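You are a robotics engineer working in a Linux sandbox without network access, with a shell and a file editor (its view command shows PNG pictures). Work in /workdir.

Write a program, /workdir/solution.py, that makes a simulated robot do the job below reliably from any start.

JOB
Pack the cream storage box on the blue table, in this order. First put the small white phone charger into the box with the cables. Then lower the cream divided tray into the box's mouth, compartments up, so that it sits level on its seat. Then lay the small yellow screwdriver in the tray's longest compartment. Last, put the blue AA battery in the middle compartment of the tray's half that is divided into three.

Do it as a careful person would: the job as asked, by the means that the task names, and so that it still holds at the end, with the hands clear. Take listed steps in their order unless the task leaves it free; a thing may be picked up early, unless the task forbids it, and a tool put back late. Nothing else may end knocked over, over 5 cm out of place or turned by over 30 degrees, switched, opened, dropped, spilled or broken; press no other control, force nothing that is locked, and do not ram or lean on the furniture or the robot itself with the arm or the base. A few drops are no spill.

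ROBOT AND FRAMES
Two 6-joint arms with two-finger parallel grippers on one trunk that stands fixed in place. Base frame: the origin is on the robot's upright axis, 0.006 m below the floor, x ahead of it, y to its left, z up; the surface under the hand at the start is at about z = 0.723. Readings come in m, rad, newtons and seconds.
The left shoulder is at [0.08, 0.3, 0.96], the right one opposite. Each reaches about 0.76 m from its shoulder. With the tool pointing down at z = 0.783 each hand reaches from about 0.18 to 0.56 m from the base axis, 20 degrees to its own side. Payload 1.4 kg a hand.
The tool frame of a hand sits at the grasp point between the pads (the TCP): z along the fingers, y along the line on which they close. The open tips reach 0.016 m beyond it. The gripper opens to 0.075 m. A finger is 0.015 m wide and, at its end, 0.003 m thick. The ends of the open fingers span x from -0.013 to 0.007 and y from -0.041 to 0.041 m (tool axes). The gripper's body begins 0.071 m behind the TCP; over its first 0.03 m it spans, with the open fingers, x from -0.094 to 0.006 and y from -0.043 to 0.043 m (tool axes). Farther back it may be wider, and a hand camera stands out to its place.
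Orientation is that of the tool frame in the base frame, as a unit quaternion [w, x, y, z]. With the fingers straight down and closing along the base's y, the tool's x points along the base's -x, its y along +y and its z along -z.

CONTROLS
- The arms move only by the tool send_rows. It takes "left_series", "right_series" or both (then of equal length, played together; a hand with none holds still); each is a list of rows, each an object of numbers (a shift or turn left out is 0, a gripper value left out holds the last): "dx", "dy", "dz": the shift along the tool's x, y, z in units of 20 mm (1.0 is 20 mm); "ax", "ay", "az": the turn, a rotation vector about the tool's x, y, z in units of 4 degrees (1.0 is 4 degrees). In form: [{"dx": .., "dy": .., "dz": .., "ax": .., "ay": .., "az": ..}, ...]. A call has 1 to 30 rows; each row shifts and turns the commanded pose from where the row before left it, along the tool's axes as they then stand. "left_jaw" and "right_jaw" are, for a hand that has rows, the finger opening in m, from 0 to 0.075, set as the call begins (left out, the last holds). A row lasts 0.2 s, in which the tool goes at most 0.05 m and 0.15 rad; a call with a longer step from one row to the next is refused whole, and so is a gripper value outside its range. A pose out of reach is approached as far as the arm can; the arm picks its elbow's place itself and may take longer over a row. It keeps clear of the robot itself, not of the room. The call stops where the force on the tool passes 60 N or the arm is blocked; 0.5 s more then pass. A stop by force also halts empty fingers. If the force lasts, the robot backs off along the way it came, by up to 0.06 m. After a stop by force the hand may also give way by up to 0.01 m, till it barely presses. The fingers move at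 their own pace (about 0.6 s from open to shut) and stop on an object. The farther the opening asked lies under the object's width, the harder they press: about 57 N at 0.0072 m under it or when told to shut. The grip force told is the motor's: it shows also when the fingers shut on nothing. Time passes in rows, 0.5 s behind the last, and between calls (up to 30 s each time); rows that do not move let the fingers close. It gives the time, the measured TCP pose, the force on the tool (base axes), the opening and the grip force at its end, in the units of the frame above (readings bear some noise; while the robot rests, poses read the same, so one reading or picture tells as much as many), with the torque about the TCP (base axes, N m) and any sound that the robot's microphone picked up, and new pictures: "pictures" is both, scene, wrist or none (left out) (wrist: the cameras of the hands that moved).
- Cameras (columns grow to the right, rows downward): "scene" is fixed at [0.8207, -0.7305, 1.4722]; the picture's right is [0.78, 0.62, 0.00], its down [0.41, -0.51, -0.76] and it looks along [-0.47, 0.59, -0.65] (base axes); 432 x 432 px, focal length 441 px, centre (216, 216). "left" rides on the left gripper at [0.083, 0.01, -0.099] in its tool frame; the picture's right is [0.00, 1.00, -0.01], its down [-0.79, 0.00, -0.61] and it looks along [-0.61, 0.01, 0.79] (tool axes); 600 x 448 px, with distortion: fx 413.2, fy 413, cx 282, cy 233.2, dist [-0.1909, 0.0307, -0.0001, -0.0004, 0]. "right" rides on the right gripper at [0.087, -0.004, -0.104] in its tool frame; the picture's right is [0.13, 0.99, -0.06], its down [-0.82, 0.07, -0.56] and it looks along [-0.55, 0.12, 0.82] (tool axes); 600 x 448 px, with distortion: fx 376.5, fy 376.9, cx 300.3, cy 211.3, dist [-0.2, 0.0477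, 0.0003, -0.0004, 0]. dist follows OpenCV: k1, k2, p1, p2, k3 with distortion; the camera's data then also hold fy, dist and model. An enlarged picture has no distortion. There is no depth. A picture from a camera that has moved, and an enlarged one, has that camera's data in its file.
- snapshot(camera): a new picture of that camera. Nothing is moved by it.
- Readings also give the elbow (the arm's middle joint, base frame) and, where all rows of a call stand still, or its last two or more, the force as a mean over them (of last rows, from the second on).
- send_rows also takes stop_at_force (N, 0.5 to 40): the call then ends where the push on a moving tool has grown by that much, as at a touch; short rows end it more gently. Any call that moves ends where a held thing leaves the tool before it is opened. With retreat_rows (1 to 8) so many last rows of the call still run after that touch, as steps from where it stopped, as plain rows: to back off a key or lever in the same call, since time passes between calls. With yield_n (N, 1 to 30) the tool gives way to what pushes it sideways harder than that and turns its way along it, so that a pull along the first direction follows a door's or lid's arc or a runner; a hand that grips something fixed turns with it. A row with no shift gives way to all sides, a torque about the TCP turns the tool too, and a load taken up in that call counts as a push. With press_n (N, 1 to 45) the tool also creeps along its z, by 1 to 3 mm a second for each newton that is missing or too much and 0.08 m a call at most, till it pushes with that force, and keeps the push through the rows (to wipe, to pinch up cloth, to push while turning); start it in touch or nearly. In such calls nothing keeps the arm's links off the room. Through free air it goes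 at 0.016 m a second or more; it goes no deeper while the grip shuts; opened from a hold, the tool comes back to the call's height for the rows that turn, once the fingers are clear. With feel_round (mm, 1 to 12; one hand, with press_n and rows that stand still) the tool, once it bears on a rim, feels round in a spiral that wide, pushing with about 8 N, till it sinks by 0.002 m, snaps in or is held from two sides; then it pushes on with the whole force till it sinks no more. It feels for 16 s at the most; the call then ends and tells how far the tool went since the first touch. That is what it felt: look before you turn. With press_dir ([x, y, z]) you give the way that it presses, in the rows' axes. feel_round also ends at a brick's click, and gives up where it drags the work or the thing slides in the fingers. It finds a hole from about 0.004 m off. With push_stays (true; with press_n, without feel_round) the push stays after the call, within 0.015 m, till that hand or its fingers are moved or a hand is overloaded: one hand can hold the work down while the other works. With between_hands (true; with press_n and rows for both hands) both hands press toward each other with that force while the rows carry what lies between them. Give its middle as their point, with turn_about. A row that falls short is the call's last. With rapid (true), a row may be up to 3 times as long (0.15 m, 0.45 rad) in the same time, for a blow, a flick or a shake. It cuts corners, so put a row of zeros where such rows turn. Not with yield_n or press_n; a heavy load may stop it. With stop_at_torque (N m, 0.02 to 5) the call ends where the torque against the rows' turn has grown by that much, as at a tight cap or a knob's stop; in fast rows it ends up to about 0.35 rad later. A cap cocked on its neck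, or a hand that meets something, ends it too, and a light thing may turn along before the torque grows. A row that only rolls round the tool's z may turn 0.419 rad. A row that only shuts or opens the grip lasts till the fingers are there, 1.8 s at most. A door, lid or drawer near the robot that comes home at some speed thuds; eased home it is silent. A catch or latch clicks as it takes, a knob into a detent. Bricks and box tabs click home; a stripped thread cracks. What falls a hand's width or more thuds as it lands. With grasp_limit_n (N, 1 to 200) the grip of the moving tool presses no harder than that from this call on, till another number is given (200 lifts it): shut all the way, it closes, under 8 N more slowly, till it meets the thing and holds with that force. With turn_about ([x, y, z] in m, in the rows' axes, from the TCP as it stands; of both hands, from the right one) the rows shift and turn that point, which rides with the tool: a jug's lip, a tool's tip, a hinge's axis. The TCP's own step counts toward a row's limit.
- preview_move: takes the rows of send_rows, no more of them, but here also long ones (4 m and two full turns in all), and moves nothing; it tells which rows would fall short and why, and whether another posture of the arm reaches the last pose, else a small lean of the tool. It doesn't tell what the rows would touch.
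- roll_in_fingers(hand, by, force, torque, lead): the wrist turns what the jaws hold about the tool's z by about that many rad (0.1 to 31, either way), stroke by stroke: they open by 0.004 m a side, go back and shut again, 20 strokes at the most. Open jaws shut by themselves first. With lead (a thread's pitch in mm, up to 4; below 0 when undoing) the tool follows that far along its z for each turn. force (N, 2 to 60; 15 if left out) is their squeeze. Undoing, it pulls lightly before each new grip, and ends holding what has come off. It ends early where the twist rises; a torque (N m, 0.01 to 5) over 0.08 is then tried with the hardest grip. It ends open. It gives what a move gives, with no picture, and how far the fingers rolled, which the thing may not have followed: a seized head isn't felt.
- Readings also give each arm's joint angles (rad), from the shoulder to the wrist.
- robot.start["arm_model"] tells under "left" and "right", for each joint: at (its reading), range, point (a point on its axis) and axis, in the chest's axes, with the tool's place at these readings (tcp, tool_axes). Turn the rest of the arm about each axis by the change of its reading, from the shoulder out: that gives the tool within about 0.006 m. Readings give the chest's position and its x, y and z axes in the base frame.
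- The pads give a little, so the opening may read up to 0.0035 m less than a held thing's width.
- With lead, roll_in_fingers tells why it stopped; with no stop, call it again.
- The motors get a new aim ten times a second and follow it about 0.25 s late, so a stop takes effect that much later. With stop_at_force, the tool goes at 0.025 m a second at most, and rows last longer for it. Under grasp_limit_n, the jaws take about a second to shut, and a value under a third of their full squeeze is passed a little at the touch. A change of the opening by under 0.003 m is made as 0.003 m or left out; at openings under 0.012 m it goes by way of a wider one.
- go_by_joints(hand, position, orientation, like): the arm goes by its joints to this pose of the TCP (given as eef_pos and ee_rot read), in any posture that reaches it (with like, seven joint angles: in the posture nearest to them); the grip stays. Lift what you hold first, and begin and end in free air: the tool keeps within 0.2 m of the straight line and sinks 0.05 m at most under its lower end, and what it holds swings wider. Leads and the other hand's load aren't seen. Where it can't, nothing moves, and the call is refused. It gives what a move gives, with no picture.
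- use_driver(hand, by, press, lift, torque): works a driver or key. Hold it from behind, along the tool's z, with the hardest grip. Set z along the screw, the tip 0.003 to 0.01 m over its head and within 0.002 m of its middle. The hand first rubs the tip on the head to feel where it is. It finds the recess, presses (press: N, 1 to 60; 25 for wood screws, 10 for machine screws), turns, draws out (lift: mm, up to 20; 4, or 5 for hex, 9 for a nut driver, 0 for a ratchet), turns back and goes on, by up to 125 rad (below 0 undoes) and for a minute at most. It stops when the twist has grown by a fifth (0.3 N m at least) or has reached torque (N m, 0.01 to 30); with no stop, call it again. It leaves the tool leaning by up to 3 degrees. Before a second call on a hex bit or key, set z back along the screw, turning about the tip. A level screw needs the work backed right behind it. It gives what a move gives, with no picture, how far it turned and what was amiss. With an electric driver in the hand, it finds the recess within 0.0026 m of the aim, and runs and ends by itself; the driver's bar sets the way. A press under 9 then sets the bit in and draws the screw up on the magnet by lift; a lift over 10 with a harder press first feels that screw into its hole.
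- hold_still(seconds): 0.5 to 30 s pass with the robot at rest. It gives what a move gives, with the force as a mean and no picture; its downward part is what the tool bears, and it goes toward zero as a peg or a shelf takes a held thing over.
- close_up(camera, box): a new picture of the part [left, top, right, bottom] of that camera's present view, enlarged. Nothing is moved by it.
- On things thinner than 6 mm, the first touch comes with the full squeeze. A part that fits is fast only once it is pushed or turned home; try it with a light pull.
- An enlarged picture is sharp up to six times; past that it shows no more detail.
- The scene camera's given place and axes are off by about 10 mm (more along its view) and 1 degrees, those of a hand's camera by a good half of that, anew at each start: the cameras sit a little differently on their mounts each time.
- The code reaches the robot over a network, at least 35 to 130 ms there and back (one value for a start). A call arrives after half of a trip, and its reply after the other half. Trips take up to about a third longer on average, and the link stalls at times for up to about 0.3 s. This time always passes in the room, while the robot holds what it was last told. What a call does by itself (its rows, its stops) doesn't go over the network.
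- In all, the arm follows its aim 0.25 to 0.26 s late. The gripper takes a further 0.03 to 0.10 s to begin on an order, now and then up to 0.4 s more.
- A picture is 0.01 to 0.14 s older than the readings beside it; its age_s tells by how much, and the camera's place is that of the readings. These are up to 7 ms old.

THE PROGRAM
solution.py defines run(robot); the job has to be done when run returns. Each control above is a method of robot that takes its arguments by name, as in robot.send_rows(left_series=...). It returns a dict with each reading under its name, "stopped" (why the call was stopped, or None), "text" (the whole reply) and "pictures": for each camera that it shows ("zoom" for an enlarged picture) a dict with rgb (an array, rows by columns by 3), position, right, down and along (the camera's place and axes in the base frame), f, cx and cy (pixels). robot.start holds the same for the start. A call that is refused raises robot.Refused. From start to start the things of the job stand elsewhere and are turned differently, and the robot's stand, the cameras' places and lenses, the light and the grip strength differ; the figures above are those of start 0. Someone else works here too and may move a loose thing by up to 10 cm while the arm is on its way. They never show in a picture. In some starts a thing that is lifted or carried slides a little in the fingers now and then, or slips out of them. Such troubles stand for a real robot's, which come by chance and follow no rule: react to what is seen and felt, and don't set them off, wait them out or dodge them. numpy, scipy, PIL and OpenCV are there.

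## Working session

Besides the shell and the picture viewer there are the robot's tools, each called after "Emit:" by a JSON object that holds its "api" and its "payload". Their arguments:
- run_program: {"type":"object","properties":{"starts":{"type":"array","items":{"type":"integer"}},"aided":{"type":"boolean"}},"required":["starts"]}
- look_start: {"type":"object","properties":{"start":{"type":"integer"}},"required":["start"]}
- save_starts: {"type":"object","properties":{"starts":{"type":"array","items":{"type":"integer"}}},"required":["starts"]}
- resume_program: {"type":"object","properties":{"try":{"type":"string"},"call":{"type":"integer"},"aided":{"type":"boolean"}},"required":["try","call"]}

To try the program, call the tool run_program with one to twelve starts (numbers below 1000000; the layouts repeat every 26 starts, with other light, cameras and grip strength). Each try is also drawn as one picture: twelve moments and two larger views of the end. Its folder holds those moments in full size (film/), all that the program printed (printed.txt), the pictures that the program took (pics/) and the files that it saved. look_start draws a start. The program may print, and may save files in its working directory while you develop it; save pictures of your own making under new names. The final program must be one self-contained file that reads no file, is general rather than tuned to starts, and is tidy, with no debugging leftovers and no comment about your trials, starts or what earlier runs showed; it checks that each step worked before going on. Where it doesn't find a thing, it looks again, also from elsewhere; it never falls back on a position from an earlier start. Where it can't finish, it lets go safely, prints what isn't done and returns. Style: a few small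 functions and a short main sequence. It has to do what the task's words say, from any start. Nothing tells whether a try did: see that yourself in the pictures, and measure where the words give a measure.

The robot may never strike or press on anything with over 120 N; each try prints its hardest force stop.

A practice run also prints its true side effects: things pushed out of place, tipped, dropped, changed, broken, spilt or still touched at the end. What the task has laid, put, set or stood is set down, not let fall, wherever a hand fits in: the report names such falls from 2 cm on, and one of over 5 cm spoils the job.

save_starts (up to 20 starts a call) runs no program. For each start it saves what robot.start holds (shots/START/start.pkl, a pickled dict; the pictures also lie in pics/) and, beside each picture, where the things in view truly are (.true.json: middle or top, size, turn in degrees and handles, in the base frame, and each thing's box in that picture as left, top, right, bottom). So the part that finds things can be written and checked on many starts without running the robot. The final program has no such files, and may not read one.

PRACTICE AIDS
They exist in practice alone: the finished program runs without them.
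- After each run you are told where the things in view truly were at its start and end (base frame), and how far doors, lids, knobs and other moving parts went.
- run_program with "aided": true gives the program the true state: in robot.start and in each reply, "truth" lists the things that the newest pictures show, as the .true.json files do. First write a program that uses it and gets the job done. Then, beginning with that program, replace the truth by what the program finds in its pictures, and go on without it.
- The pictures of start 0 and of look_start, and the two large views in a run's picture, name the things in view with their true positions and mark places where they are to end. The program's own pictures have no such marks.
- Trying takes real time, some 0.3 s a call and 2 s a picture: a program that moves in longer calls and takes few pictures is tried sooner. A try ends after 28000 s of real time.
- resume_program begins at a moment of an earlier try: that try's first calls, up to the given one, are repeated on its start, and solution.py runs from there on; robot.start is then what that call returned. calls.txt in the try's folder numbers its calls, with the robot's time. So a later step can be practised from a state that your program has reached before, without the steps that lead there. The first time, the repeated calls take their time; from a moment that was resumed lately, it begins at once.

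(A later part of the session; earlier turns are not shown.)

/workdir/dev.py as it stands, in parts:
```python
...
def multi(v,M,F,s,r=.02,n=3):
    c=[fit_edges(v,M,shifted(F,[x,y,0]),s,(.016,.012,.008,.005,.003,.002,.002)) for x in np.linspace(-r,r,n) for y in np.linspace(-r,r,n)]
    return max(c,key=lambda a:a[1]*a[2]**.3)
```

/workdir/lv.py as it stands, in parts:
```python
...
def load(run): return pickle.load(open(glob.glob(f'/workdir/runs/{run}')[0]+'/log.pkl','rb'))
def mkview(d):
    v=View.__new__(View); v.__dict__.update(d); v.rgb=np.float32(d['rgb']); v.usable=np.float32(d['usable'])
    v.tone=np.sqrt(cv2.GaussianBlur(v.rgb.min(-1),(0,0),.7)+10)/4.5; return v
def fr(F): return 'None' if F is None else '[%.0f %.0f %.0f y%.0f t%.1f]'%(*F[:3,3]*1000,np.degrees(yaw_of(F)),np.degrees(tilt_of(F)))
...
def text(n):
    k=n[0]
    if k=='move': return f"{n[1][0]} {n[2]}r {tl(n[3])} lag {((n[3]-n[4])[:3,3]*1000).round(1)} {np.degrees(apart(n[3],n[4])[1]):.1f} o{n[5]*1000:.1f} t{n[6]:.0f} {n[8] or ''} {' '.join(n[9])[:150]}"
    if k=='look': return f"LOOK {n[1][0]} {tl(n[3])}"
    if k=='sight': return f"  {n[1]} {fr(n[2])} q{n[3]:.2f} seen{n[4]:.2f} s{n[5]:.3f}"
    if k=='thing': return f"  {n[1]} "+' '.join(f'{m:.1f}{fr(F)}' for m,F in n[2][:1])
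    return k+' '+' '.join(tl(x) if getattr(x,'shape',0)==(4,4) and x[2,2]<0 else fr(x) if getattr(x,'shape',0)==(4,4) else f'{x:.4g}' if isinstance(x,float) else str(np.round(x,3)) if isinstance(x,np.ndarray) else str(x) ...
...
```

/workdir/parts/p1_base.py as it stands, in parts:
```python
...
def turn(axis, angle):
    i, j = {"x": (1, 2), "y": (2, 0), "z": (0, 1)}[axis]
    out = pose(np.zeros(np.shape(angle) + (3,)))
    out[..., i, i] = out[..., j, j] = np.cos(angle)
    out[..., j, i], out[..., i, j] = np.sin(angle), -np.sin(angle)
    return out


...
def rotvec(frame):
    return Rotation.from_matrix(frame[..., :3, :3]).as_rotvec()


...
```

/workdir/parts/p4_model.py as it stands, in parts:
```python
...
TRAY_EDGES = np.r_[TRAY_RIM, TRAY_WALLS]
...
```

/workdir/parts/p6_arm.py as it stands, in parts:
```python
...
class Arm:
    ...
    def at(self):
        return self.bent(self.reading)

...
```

```bash
cd /workdir && python lv.py 008_start7 64:78 m| cut -c1-250; python lv.py 008_start2 133:158 m | grep ' l '; python lv.py 008_start2 pics 75 132 137 149 158 162
```

```text
64 r 1r [481 -120 803 h130 t13] lag [3.1 0.7 6.4] 0.8 o51.9 t70  
65 r 1r [481 -120 803 h130 t13] lag [ 2.7  1.5 12.2] 1.0 o52.1 t71  
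66 r 1r [481 -120 803 h130 t13] lag [ 2.9  1.2 12.3] 1.0 o52.1 t72  
67 LOOK r [481 -120 803 h130 t13]  charger 1.2[483 -121 795 y128 t0.0]
69 touch 0.7841 0.7841
70 r 4r [475 -125 802 h130 t13] lag [-2.9 -3.7 11. ] 1.2 o26.9 t73  
71 r 6r [472 -128 853 h130 t12] lag [-2.8 -2.4 -9.1] 1.2 o26.9 t75  
72 r 17r [476 -126 970 h130 t12] lag [0. 0. 0.] 0.0 o0.0 t78 stopped in row 7 (right hand): the held thing left the tool; the commanded pose is now the measured one heard: thud stopped in row 7 (right hand): the held thing left the tool; the commande
73 setback it slipped out of the fingers
74 r 4r [476 -126 970 h130 t12] lag [ 0.1 -0.1  0.1] 0.0 o20.0 t79  
75 r 7r [508 -106 1039 h130 t18] lag [-1.2 -0.7  1.3] 0.3 o20.0 t81  
76 r 4r [443 -98 991 h126 t30] lag [ 0.1 -0.3 -4. ] 0.9 o74.9 t83  
77 r 1r [442 -98 991 h126 t30] lag [ 0.  -0.3 -4.2] 0.9 o74.9 t84  
134 l 3r [489 352 815 h-73 t24] lag [ -3.5   0.5 -15.6] 1.5 o1.7 t160  
135 l 26r [488 54 982 h-3 t21] lag [-4.2  6.1 -9.5] 2.7 o1.7 t165  
139 l 2r [492 48 971 h-3 t24] lag [-4.6  6.4 -5.6] 2.1 o1.7 t167  
143 l 2r [492 48 968 h-3 t24] lag [-5.1  6.9  5.8] 1.2 o1.7 t170  
147 l 4r [505 36 950 h-3 t27] lag [ 7.4 -4.3 19.5] 3.9 o1.7 t172  
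151 l 4r [503 36 941 h-2 t27] lag [ 19.4 -16.7  36.3] 9.3 o2.3 t175  
152 l 4r [502 37 938 h-2 t27] lag [ 30.5 -30.3  48.3] 14.5 o2.6 t176  
153 l 4r [501 38 937 h-2 t27] lag [ 41.1 -43.6  49.4] 19.0 o3.0 t178  
154 l 4r [498 50 932 h-4 t26] lag [ 38.2 -31.5  43.9] 15.2 o20.1 t179  
155 l 9r [497 50 996 h-4 t26] lag [-1.5  0.   3.8] 0.3 o19.8 t181  
156 l 17r [273 419 1079 h20 t16] lag [ 3.2 -0.9 -0.7] 0.3 o74.9 t185  
```

View /workdir/v/a.png

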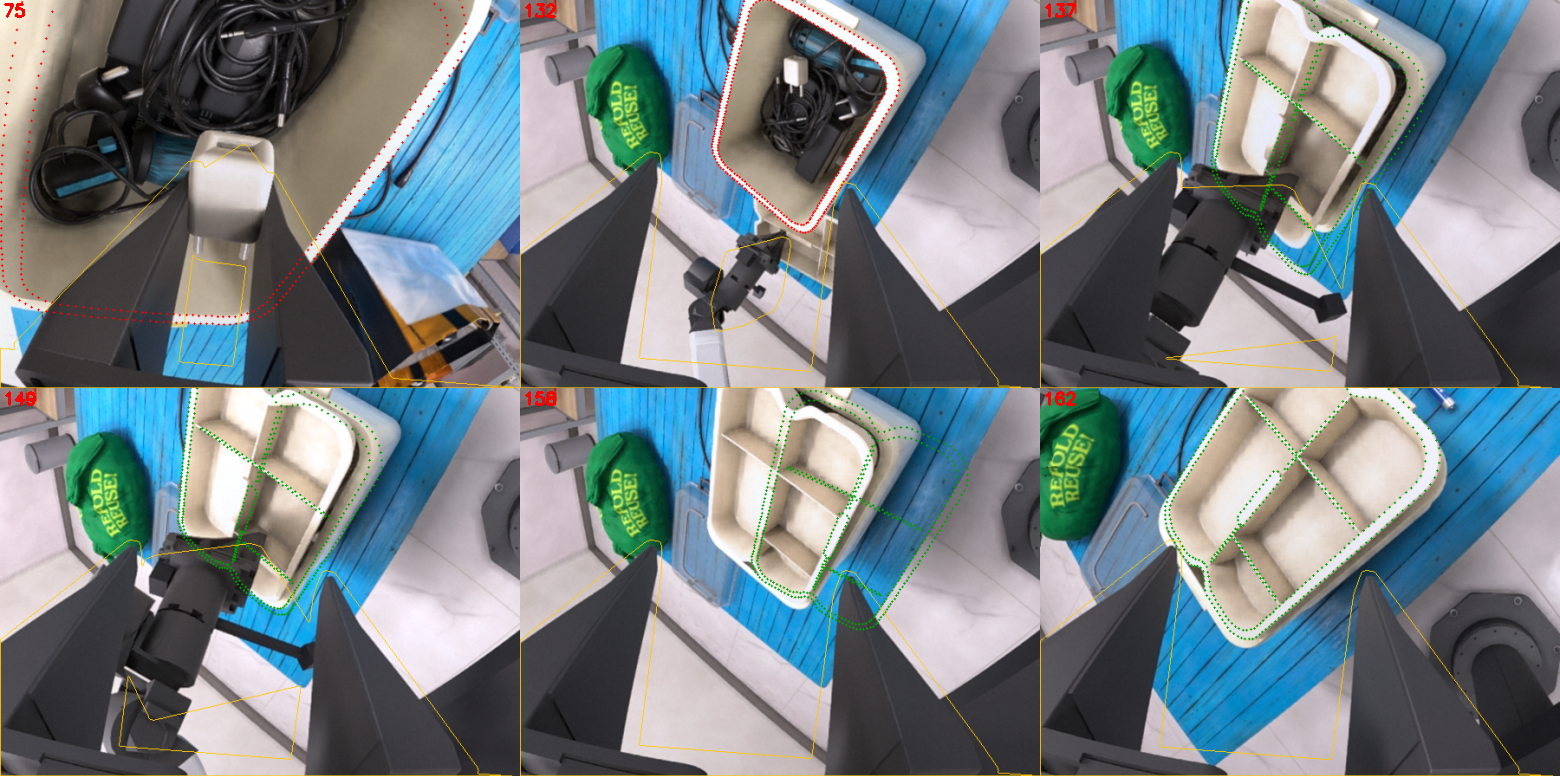

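```bash
cd /workdir && python - <<'E'
from lv import *
N=load('008_start2')
for i in (125,132,137,141,145,149,158,185,191,193,198,242,248,255):
    for t in N[i][6]:
        if t['name']=='divided tray': print(i,t['centre'],t['yaw'],t['tilt'],t.get('foot_top_z'))
print(t.keys())
v=mkview(N[137][2]); at=N[135][3]; G=N[110][2]
for a in (-30,-20,-10,0,10,20,30):
    F=at@turn('y',np.radians(a))@inv(G); f,q,seen=multi(v,TRAY_EDGES,F,1.024); print(a,fr(f),round(q,2),np.degrees(rotvec(inv(at)@f@G)).round(1))
for i in range(120,136):
    if N[i][0]=='move' and N[i][1]=='left': print(text(N[i]),N[i][7])
E
```

```text
125 [0.446, 0.303, 0.797] 19.0 0 [0.777, 0.818]
132 [0.446, 0.302, 0.798] 19.0 0 [0.777, 0.819]
137 [0.52, -0.006, 0.973] 89.0 7 [0.939, 1.006]
141 [0.524, -0.012, 0.965] 90.0 4 [0.935, 0.995]
145 [0.524, -0.011, 0.964] 90.0 4 [0.934, 0.994]
149 [0.537, -0.024, 0.953] 89.0 6 [0.919, 0.986]
158 [0.531, -0.015, 0.945] 89.0 9 [0.903, 0.986]
185 [0.531, -0.015, 0.945] 89.0 9 [0.903, 0.986]
191 [0.321, 0.383, 1.069] 112.0 11 [1.03, 1.107]
193 [0.321, 0.383, 1.069] 112.0 11 [1.03, 1.107]
198 [0.526, -0.016, 0.971] 90.0 7 [0.938, 1.004]
242 [0.55, -0.034, 0.944] 88.0 9 [0.904, 0.985]
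248 [0.317, 0.383, 1.059] 113.0 19 [1.008, 1.11]
255 [0.534, -0.031, 0.959] 88.0 15 [0.913, 1.004]
dict_keys(['name', 'centre', 'size', 'yaw', 'tilt', 'foot_top_z'])
-30 [521 -26 1014 y87 t22.7] 0.41 [  1.4 -26.7  -0.2]
-20 [522 -35 1014 y86 t17.1] 0.42 [  7.1 -19.7  -2.4]
-10 [527 -27 995 y86 t10.1] 0.48 [  5.5 -12.9  -1.8]
0 [507 -31 989 y83 t4.7] 0.58 [ 5.9 -1.1  1.9]
10 [525 -24 977 y87 t8.4] 0.78 [ 0.4  4.4 -0.1]
20 [525 -24 977 y87 t8.4] 0.78 [ 0.4  4.4 -0.1]
30 [538 -10 953 y94 t32.7] 0.34 [-9.4 28.  -5.4]
l 1r [494 352 821 h-72 t25] lag [ 2.8 -1.   6.7] 0.6 o34.3 t146   [-0.4, -0.9, 1.1]
l 1r [494 352 816 h-73 t25] lag [ 3.  -0.2  7.6] 0.5 o34.3 t147   [0.5, -0.7, 1.7]
l 1r [494 353 809 h-73 t25] lag [3.  1.1 6.7] 0.4 o34.3 t148   [0.2, -0.2, 2.2]
l 1r [492 352 802 h-72 t25] lag [1.5 1.6 5.4] 0.5 o34.3 t148   [1.7, 0.5, 1.2]
l 1r [492 352 802 h-72 t25] lag [1.4 1.6 5.4] 0.5 o34.3 t149   [0.9, -0.1, 1.3]
l 4r [493 352 801 h-73 t25] lag [1.8 1.3 4.2] 0.6 o1.7 t151   [-4.0, -1.1, 2.1]
l 3r [489 352 815 h-73 t24] lag [ -3.5   0.5 -15.6] 1.5 o1.7 t160   [-1.2, -0.3, -4.4]
l 26r [488 54 982 h-3 t21] lag [-4.2  6.1 -9.5] 2.7 o1.7 t165   [3.6, -1.6, -0.1]
```

```bash
cd /workdir && ls . parts runs && wc -l parts/*
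```

```text
.:
build.py
dev.py
lv.py
mont.py
parts
pics
runs
shots
solution.py
start0
t1.py
t10.py
t2.py
t3.py
t4.py
t5.py
t6.py
t7.py
t8.py
t9.py
tab.py
v

parts:
p1_base.py
p2_kin.py
p3_view.py
p4_model.py
p4b_things.py
p5_room.py
p6_arm.py
p7_look.py
p8_job.py
x_collect.py
x_exp.py
x_rec.py

runs:
003_start0
004_start0
004_start1
004_start10
004_start4
005_start20
006_start0
007_start0
007_start1
007_start4
008_start1
008_start2
008_start4
008_start7
  110 parts/p1_base.py
   45 parts/p2_kin.py
   71 parts/p3_view.py
  102 parts/p4_model.py
  112 parts/p4b_things.py
   73 parts/p5_room.py
  165 parts/p6_arm.py
  123 parts/p7_look.py
  283 parts/p8_job.py
   73 parts/x_collect.py
   57 parts/x_exp.py
   23 parts/x_rec.py
 1237 total
```

```bash
cd /workdir && cat parts/p1_base.py parts/p2_kin.py parts/p3_view.py parts/p4_model.py
```

```text
"""Packs the storage box: charger in, tray on its seat, screwdriver and battery in the tray."""
import itertools

import cv2
import numpy as np
from numpy.linalg import inv, norm
from scipy import ndimage
from scipy.optimize import least_squares
from scipy.spatial.transform import Rotation

UP = np.array([0.0, 0.0, 1.0])


class Setback(Exception):
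    """A step has not gone as planned."""


# ---------------------------------------------------------------- poses (4 x 4 matrices, singly or in stacks)

def pose(position=(0, 0, 0), rotation=np.eye(3)):
    out = np.zeros(np.broadcast_shapes(np.shape(position)[:-1], np.shape(rotation)[:-2]) + (4, 4))
    out[..., :3, :3], out[..., :3, 3], out[..., 3, 3] = rotation, position, 1
    return out


def turn(axis, angle):
    i, j = {"x": (1, 2), "y": (2, 0), "z": (0, 1)}[axis]
    out = pose(np.zeros(np.shape(angle) + (3,)))
    out[..., i, i] = out[..., j, j] = np.cos(angle)
    out[..., j, i], out[..., i, j] = np.sin(angle), -np.sin(angle)
    return out


def vector(*parts):
    return np.stack(np.broadcast_arrays(*parts), -1).astype(float)


def twist(step):
    return pose(step[:3], Rotation.from_rotvec(step[3:]).as_matrix())


def rotvec(frame):
    return Rotation.from_matrix(frame[..., :3, :3]).as_rotvec()


def steps_between(poses):
    """Shift and rotation vector from each pose to the next, in its own axes."""
    steps = inv(poses[:-1]) @ poses[1:]
    return np.c_[steps[:, :3, 3], rotvec(steps)]


def line(start, end):
    step = steps_between(np.array([start, end]))[0]
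    return np.array([start @ twist(share * step) for share in np.linspace(0.1, 1, 10)])


def apart(first, second):
    """Distance and angle between two poses."""
    return norm(steps_between(np.array([first, second])).reshape(2, 3), axis=1)


def apply(frame, points):
    moved = np.asarray(points, float) @ np.swapaxes(frame[..., :3, :3], -1, -2)
    return moved + (frame[..., :3, 3] if np.ndim(points) == 1 else frame[..., None, :3, 3])


def shifted(frame, offset):
    return pose(offset) @ frame


def raised(frame, height):
    return shifted(frame, vector(0, 0, height))


def yaw_of(frame):
    return np.arctan2(frame[..., 1, 0], frame[..., 0, 0])


def tilt_of(frame):
    return np.arccos(np.clip(frame[..., 2, 2], -1, 1))


def levelled(frame):
    return pose(frame[:3, 3]) @ turn("z", yaw_of(frame))


def wrap(angle, period=2 * np.pi):
    return (angle + period / 2) % period - period / 2


def tool_pose(position, heading, lean=0.0, side=0.0):
    """Fingers down, the camera looking along the heading; lean tips them forward, side to the left."""
    return pose(position) @ turn("z", heading) @ turn("x", side) @ turn("y", np.pi - lean)


def shortfall(value, wanted):
    return np.maximum(wanted - value, 0)


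def best_of(cost, low, high, count=2500):
    """Minimises a cost of rows of parameters by sampling ever closer round the best rows."""
    random = np.random.default_rng(0)
    pool = random.uniform(low, high, (count, len(low)))
    for spread in (0.12, 0.08, 0.05, 0.03, 0.015, 0.008):
        elite = pool[np.argsort(cost(*pool.T))[:max(count // 100, 4)]]
        near = np.repeat(elite, 20, axis=0)
        pool = np.r_[elite, np.clip(near + random.normal(0, spread, near.shape) * np.subtract(high, low), low, high)]
    costs = cost(*pool.T)
    return pool[costs.argmin()], costs.min()


# ---------------------------------------------------------------- arm kinematics

UPPER_ARM, FOREARM, FOREARM_BEND, WRIST_LINK, SHOULDER_OFFSET = 0.264, 0.2522, 0.2402, 0.0741, 0.02
WRIST_IN_TOOL = np.array([-0.0443, 0.0, -0.166])
JOINT_LOW = np.array([-2.4, -1.2, 0.36, -1.515, -1.5, -2.04])
JOINT_HIGH = np.array([2.4, 2.0, 2.8, 1.515, 1.5, 2.04])


def joints_for(root, tool):
    """Swing, shoulder, elbow, wrist pitch, wrist yaw and roll; past full stretch the elbow leaves its range."""
    x, y, z = np.moveaxis(apply(tool, WRIST_IN_TOOL) - root, -1, 0)
    swing = np.arctan2(y, x)
    local = turn("z", -swing) @ tool
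    lean, side = np.arctan2(local[..., 0, 2], -local[..., 2, 2]), np.arcsin(np.clip(local[..., 1, 2], -1, 1))
    roll = yaw_of(turn("y", -np.pi) @ turn("x", -side) @ turn("y", lean) @ local)
    out, rise = np.hypot(x, y) - SHOULDER_OFFSET - WRIST_LINK * np.sin(lean), z + WRIST_LINK * np.cos(lean)
    cosine = (out ** 2 + rise ** 2 - UPPER_ARM ** 2 - FOREARM ** 2) / (2 * UPPER_ARM * FOREARM)
    bend = np.arccos(np.clip(cosine, -1, 1)) - 2 * shortfall(1, cosine)
    shoulder = np.arctan2(out, rise) - np.arctan2(FOREARM * np.sin(bend), UPPER_ARM + FOREARM * np.cos(bend))
    elbow = bend + FOREARM_BEND
    return vector(swing, shoulder, elbow, np.pi - lean - shoulder - elbow, side, roll)


def chain_for(root, joints):
    """The tool pose for these joints, and the places of the forearm's middle and the two wrist motors."""
    swing, shoulder, elbow, pitch, side, roll = np.moveaxis(joints, -1, 0)
    upper = pose(root) @ turn("z", swing) @ pose([SHOULDER_OFFSET, 0, 0]) @ turn("y", shoulder)
    fore = upper @ pose(UPPER_ARM * UP) @ turn("y", elbow - FOREARM_BEND) @ pose(FOREARM * UP)
    wrist = fore @ turn("y", pitch + FOREARM_BEND) @ pose(WRIST_LINK * UP)
    places = np.stack([apply(fore, -FOREARM / 2 * UP), fore[..., :3, 3], apply(wrist, [-0.06, 0, 0])], -2)
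    return wrist @ turn("x", -side) @ turn("z", roll) @ pose(-WRIST_IN_TOOL), places


def within_limits(joints):
    """The nearest joints that the arm can take; an overstretched arm keeps its direction."""
    excess = shortfall(joints[..., 2:3], JOINT_LOW[2])
    return np.clip(joints + excess * [0, -0.49, 1, -0.51, 0, 0], JOINT_LOW, JOINT_HIGH)


def strain(joints):
    """A cost that is small near a joint's limit and large past it."""
    slack = np.minimum(joints - JOINT_LOW, JOINT_HIGH - joints) * [1, 1, 0.3, 1, 1, 1]
    return (60 * shortfall(slack, 0.13) ** 2 + 200 * shortfall(slack, 0.01)).sum(-1)


# ---------------------------------------------------------------- cameras

class View:
    """A picture with its camera; frame takes camera coordinates to the base frame."""

    def __init__(self, picture):
        axes = np.column_stack([picture["right"], picture["down"], picture["along"]])
        self.frame = pose(picture["position"], Rotation.from_matrix(axes).as_matrix())
        self.rgb = np.asarray(picture["rgb"], np.float32)
        self.focal = np.array([picture["f"], picture.get("fy", picture["f"])])
        self.centre = np.array([picture["cx"], picture["cy"]]) - 0.5
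        self.k1, self.k2 = picture.get("dist", (0, 0))[:2]
        self.usable = np.ones(self.rgb.shape[:2], np.float32)
        self.tone = np.sqrt(cv2.GaussianBlur(self.rgb.min(-1), (0, 0), 0.7) + 10) / 4.5

    @property
    def eye(self):
        return self.frame[:3, 3]

    def project(self, points):
        local = apply(inv(self.frame), points)
        flat = local[..., :2] / np.maximum(local[..., 2:], 1e-3)
        r2 = np.minimum((flat ** 2).sum(-1, keepdims=True), 2.0)
        return flat * (1 + self.k1 * r2 + self.k2 * r2 ** 2) * self.focal + self.centre

    def rays(self, pixels):
        flat = bent = (np.asarray(pixels, float) - self.centre) / self.focal
        for _ in range(12):
            r2 = (flat ** 2).sum(-1, keepdims=True)
            flat = bent / (1 + self.k1 * r2 + self.k2 * r2 ** 2)
        return np.concatenate([flat, np.ones_like(flat[..., :1])], -1) @ self.frame[:3, :3].T

    def on_level(self, pixels, height):
        rays = self.rays(pixels)
        return self.eye + rays * (height - self.eye[2]) / rays[..., 2:]

    def hide(self, frame, balls):
        """Marks as unusable what lies behind the hull of these balls (rows of x, y, z and radius in a frame)."""
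        points = apply(frame, np.concatenate([balls[:, :3] + balls[:, 3:] * way for way in np.r_[np.eye(3), -np.eye(3)]]))
        ahead = points[apply(inv(self.frame), points)[:, 2] > 0.02]
        if len(ahead) > 2:
            hull = cv2.convexHull(np.int32(self.project(ahead)))
            cv2.polylines(cv2.fillConvexPoly(self.usable, hull, 0), [hull], True, 0, 9)


def sample(image, pixels):
    pixels = np.clip(pixels, -1e4, 1e4).astype(np.float32)
    return cv2.remap(image, pixels if pixels.ndim == 3 else pixels[None], None, cv2.INTER_LINEAR)


def level_grid(frame, half_x, half_y, step):
    """Points of a frame's xy plane; columns run along x, rows along y."""
    x, y = np.meshgrid(np.arange(-half_x, half_x, step), np.arange(-half_y, half_y, step))
    return apply(frame, np.dstack([x, y, np.zeros_like(x)]))



def mount_error(view, tool, opening, brightest):
    """How far, in tool axes, a hand's camera is from its stated place, judged by where it sees the dark fingertips."""
    tips, found = np.array([[0.005, side * (opening / 2 + 0.0018), 0.0155] for side in (-1, 1)]), []
    for tip, root in zip(view.project(apply(tool, tips)), view.project(apply(tool, tips * [0, 1.1, -1.5]))):
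        near = cv2.circle(np.zeros(brightest.shape, np.uint8), np.int32(tip), 45, 1, -1) > 0
        dark = ndimage.binary_opening(brightest < np.percentile(brightest[near], [2, 60]).mean(), np.ones((3, 3)))
        labels = ndimage.label(dark)[0]
        label = labels[dark][norm(np.argwhere(dark)[:, ::-1] - root, axis=1).argmin()]
        pixels = np.r_[np.argwhere((labels == label) & near)[:, ::-1], [root]]
        reach = pixels @ (tip - root) / norm(tip - root)
        found.append(pixels[reach > reach.max() - 5].mean(0))
    fit = least_squares(lambda error: (view.project(apply(tool, tips - error)) - found).ravel(), np.zeros(3))
    return fit.x, norm(fit.fun)

# ---------------------------------------------------------------- box and tray, found by their edges

def edges_of(outline, height, closed=True, spacing=0.005):
    """Rows of (point, direction to the bright side) along an outline whose bright side is on its left."""
    line = np.array(list(outline) + list(outline[:closed]), float)
    run = np.r_[0, np.cumsum(norm(np.diff(line, axis=0), axis=1))]
    marks = np.arange(spacing / 2, run[-1], spacing)
    here, ahead = (np.c_[np.interp(m, run, line[:, 0]), np.interp(m, run, line[:, 1])] for m in (marks, marks + 1e-5))
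    left = (ahead - here)[:, ::-1] * [-1, 1] / 1e-5
    return np.c_[here, np.full(len(here), height), left, np.zeros(len(here))]


def rounded(half_x, half_y, radius, notch=0.0, notch_width=1.0):
    """A rounded rectangle, anticlockwise, with a notch in the middle of each short side."""
    arc, dip = np.linspace(0, np.pi / 2, 9), np.linspace(0, 0.03, 11)
    quarter = np.r_[np.c_[half_x - notch * np.exp(-(dip / notch_width) ** 2), dip],
                    np.c_[half_x - radius + radius * np.cos(arc), half_y - radius + radius * np.sin(arc)]]
    half = np.r_[quarter, (quarter * [-1, 1])[:0:-1]]
    return np.r_[half, -half]


def strip(x0, y0, x1, y1):
    return [(x0, y0), (x1, y0), (x1, y1), (x0, y1)]


# Proportions at scale 1. The frame of the box or tray is in the middle of its rim, x along the long side.
TABLE_HEIGHT, BOX_HEIGHT, TRAY_HEIGHT, FLANGE = 0.75, 0.16, 0.04, 0.004
CROSS_WALL, HALF_WALL, WALL_TOP, TRAY_FLOOR = -0.0403, 0.057, -0.004, -0.037
SMALLEST, LARGEST = 0.9, 1.1
BOX_RIM = edges_of(rounded(0.132, 0.096, 0.032), 0)
TRAY_RIM = edges_of(rounded(0.125, 0.090, 0.0306, 0.0142, 0.0122), 0)
TRAY_WALLS = np.r_[edges_of(rounded(0.1176, 0.0822, 0.0266, 0.0143, 0.0157)[::-1], 0),
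                   edges_of(strip(-0.098, -0.0012, -0.025, 0.0012), WALL_TOP),
                   edges_of(strip(0.042, -0.0012, 0.098, 0.0012), WALL_TOP),
                   edges_of(strip(CROSS_WALL - 0.0012, -0.075, CROSS_WALL + 0.0012, 0.075), WALL_TOP),
                   edges_of(strip(HALF_WALL - 0.0012, 0.005, HALF_WALL + 0.0012, 0.075), WALL_TOP),
                   edges_of(strip(-0.0203, -0.0052, 0.0395, 0.0052), 0)]
BOX_EDGES = np.r_[BOX_RIM, edges_of(rounded(0.121, 0.085, 0.024)[::-1], 0)]
TRAY_EDGES = np.r_[TRAY_RIM, TRAY_WALLS]
SEATED_EDGES = np.r_[BOX_RIM - [0, 0, FLANGE, 0, 0, 0], TRAY_WALLS]


def find_edges(view, model, frame, scale, reach):
    """For each model point: the picture's nearest clear edge, its normal, its clarity, and whether it is in view."""
    points = apply(frame, model[:, :3] * scale)
    inward = model[:, 3:6] @ frame[:3, :3].T
    pixels = view.project(points)
    along = view.project(points + 1e-3 * np.cross(inward, frame[:3, 2])) - pixels
    normals = along[:, ::-1] * [1, -1] / (norm(along, axis=1, keepdims=True) + 1e-9)
    span = np.maximum(reach * view.focal[0] / norm(points - view.eye, axis=1), 1.5)[:, None]
    steps = np.arange(-np.ceil(span.max()) - 2, np.ceil(span.max()) + 2.1, 0.5)
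    lines = pixels[:, None] + normals[:, None] * steps[:, None]
    usable = ndimage.minimum_filter1d(sample(view.usable, lines), 5) > 0.99
    slope = ndimage.gaussian_filter1d(sample(view.tone, lines), 1.2, order=1) * 2 * usable
    peaks = (slope >= ndimage.maximum_filter1d(slope, 5)) & (np.abs(steps) <= span)
    merit = np.tanh(slope / 0.05) * peaks * (1 - 0.5 * (steps / span) ** 2)
    rows, best = np.arange(len(model)), merit.argmax(1).clip(1, len(steps) - 2)
    low, mid, high = (slope[rows, best + k] for k in (-1, 0, 1))
    offset = steps[best] + np.clip(0.25 * (high - low) / np.maximum(2 * mid - low - high, 1e-6), -0.5, 0.5)
    clarity = np.clip((mid - 0.008) / 0.025, 0, 1) * (merit[rows, best] > 0)
    return pixels + normals * offset[:, None], normals, clarity, usable[:, len(steps) // 2]


def fit_edges(view, model, frame, scale, reaches=(0.012, 0.008, 0.005, 0.003, 0.002), level=False):
    """Moves a model onto the picture's edges: its frame, the share of it that matches and the share in view."""
    stiffness = np.array([20, 20, 20, 1e4 if level else 8, 1e4 if level else 8, 2])
    for reach in reaches:
        found, normals, clarity, _ = find_edges(view, model, frame, scale, reach)
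        width = max(0.3 * reach * view.focal[0] / norm(frame[:3, 3] - view.eye), 0.6)

        def misses(step):
            return ((view.project(apply(frame @ twist(step), model[:, :3] * scale)) - found) * normals).sum(1)

        step, start = np.zeros(6), misses(np.zeros(6))
        slopes = np.column_stack([(misses(1e-4 * unit) - start) / 1e-4 for unit in np.eye(6)])
        for spread in (3, 2, 1.5, 1, 1, 1):
            weighted = slopes.T * clarity / (1 + ((start + slopes @ step) / (width * spread)) ** 2) ** 2
            step = np.linalg.solve(weighted @ slopes + np.diag((stiffness * width) ** 2), -weighted @ start)
        frame = frame @ twist(step)
    _, _, clarity, seen = find_edges(view, model, frame, scale, 0.001)
    return frame, clarity[seen].sum() / max(seen.sum(), 1), seen.mean()


def search_edges(view, model, centre, extent, scale, yaws):
    """The level frames round a centre in which the model best matches the picture's edges."""
    step, border = 0.003 * scale, 56
    pixels = view.project(level_grid(pose(centre), extent + border * step, extent + border * step, step))
    tone, usable = sample(view.tone, pixels), cv2.erode(sample(view.usable, pixels), np.ones((3, 3)))
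    slope = cv2.Sobel(tone, -1, 1, 0) + 1j * cv2.Sobel(tone, -1, 0, 1)
    strength = np.tanh(np.abs(slope) / 0.6) ** 2
    maps = [cv2.dilate(strength * np.cos(np.angle(slope) - way).clip(0) ** 6, np.ones((3, 3))) * usable
            + 0.35 * (1 - usable) for way in np.float32(np.arange(16) * np.pi / 8)]
    size, guesses = len(tone) - 2 * border, []
    for yaw in yaws:
        cells = np.rint(apply(turn("z", yaw), model[::3, :3] * scale)[:, :2] / step).astype(int) + border
        ways = np.rint((np.arctan2(model[::3, 4], model[::3, 3]) + yaw) * 8 / np.pi).astype(int) % 16
        score = sum(maps[way][y:y + size, x:x + size] for (x, y), way in zip(cells, ways))
        _, best, _, cell = cv2.minMaxLoc(cv2.blur(score, (3, 3)))
        guesses.append((best, pose(centre + np.r_[np.array(cell) * step - extent, 0]) @ turn("z", yaw), scale))
    return sorted(guesses, key=lambda guess: -guess[0])[:4]
```

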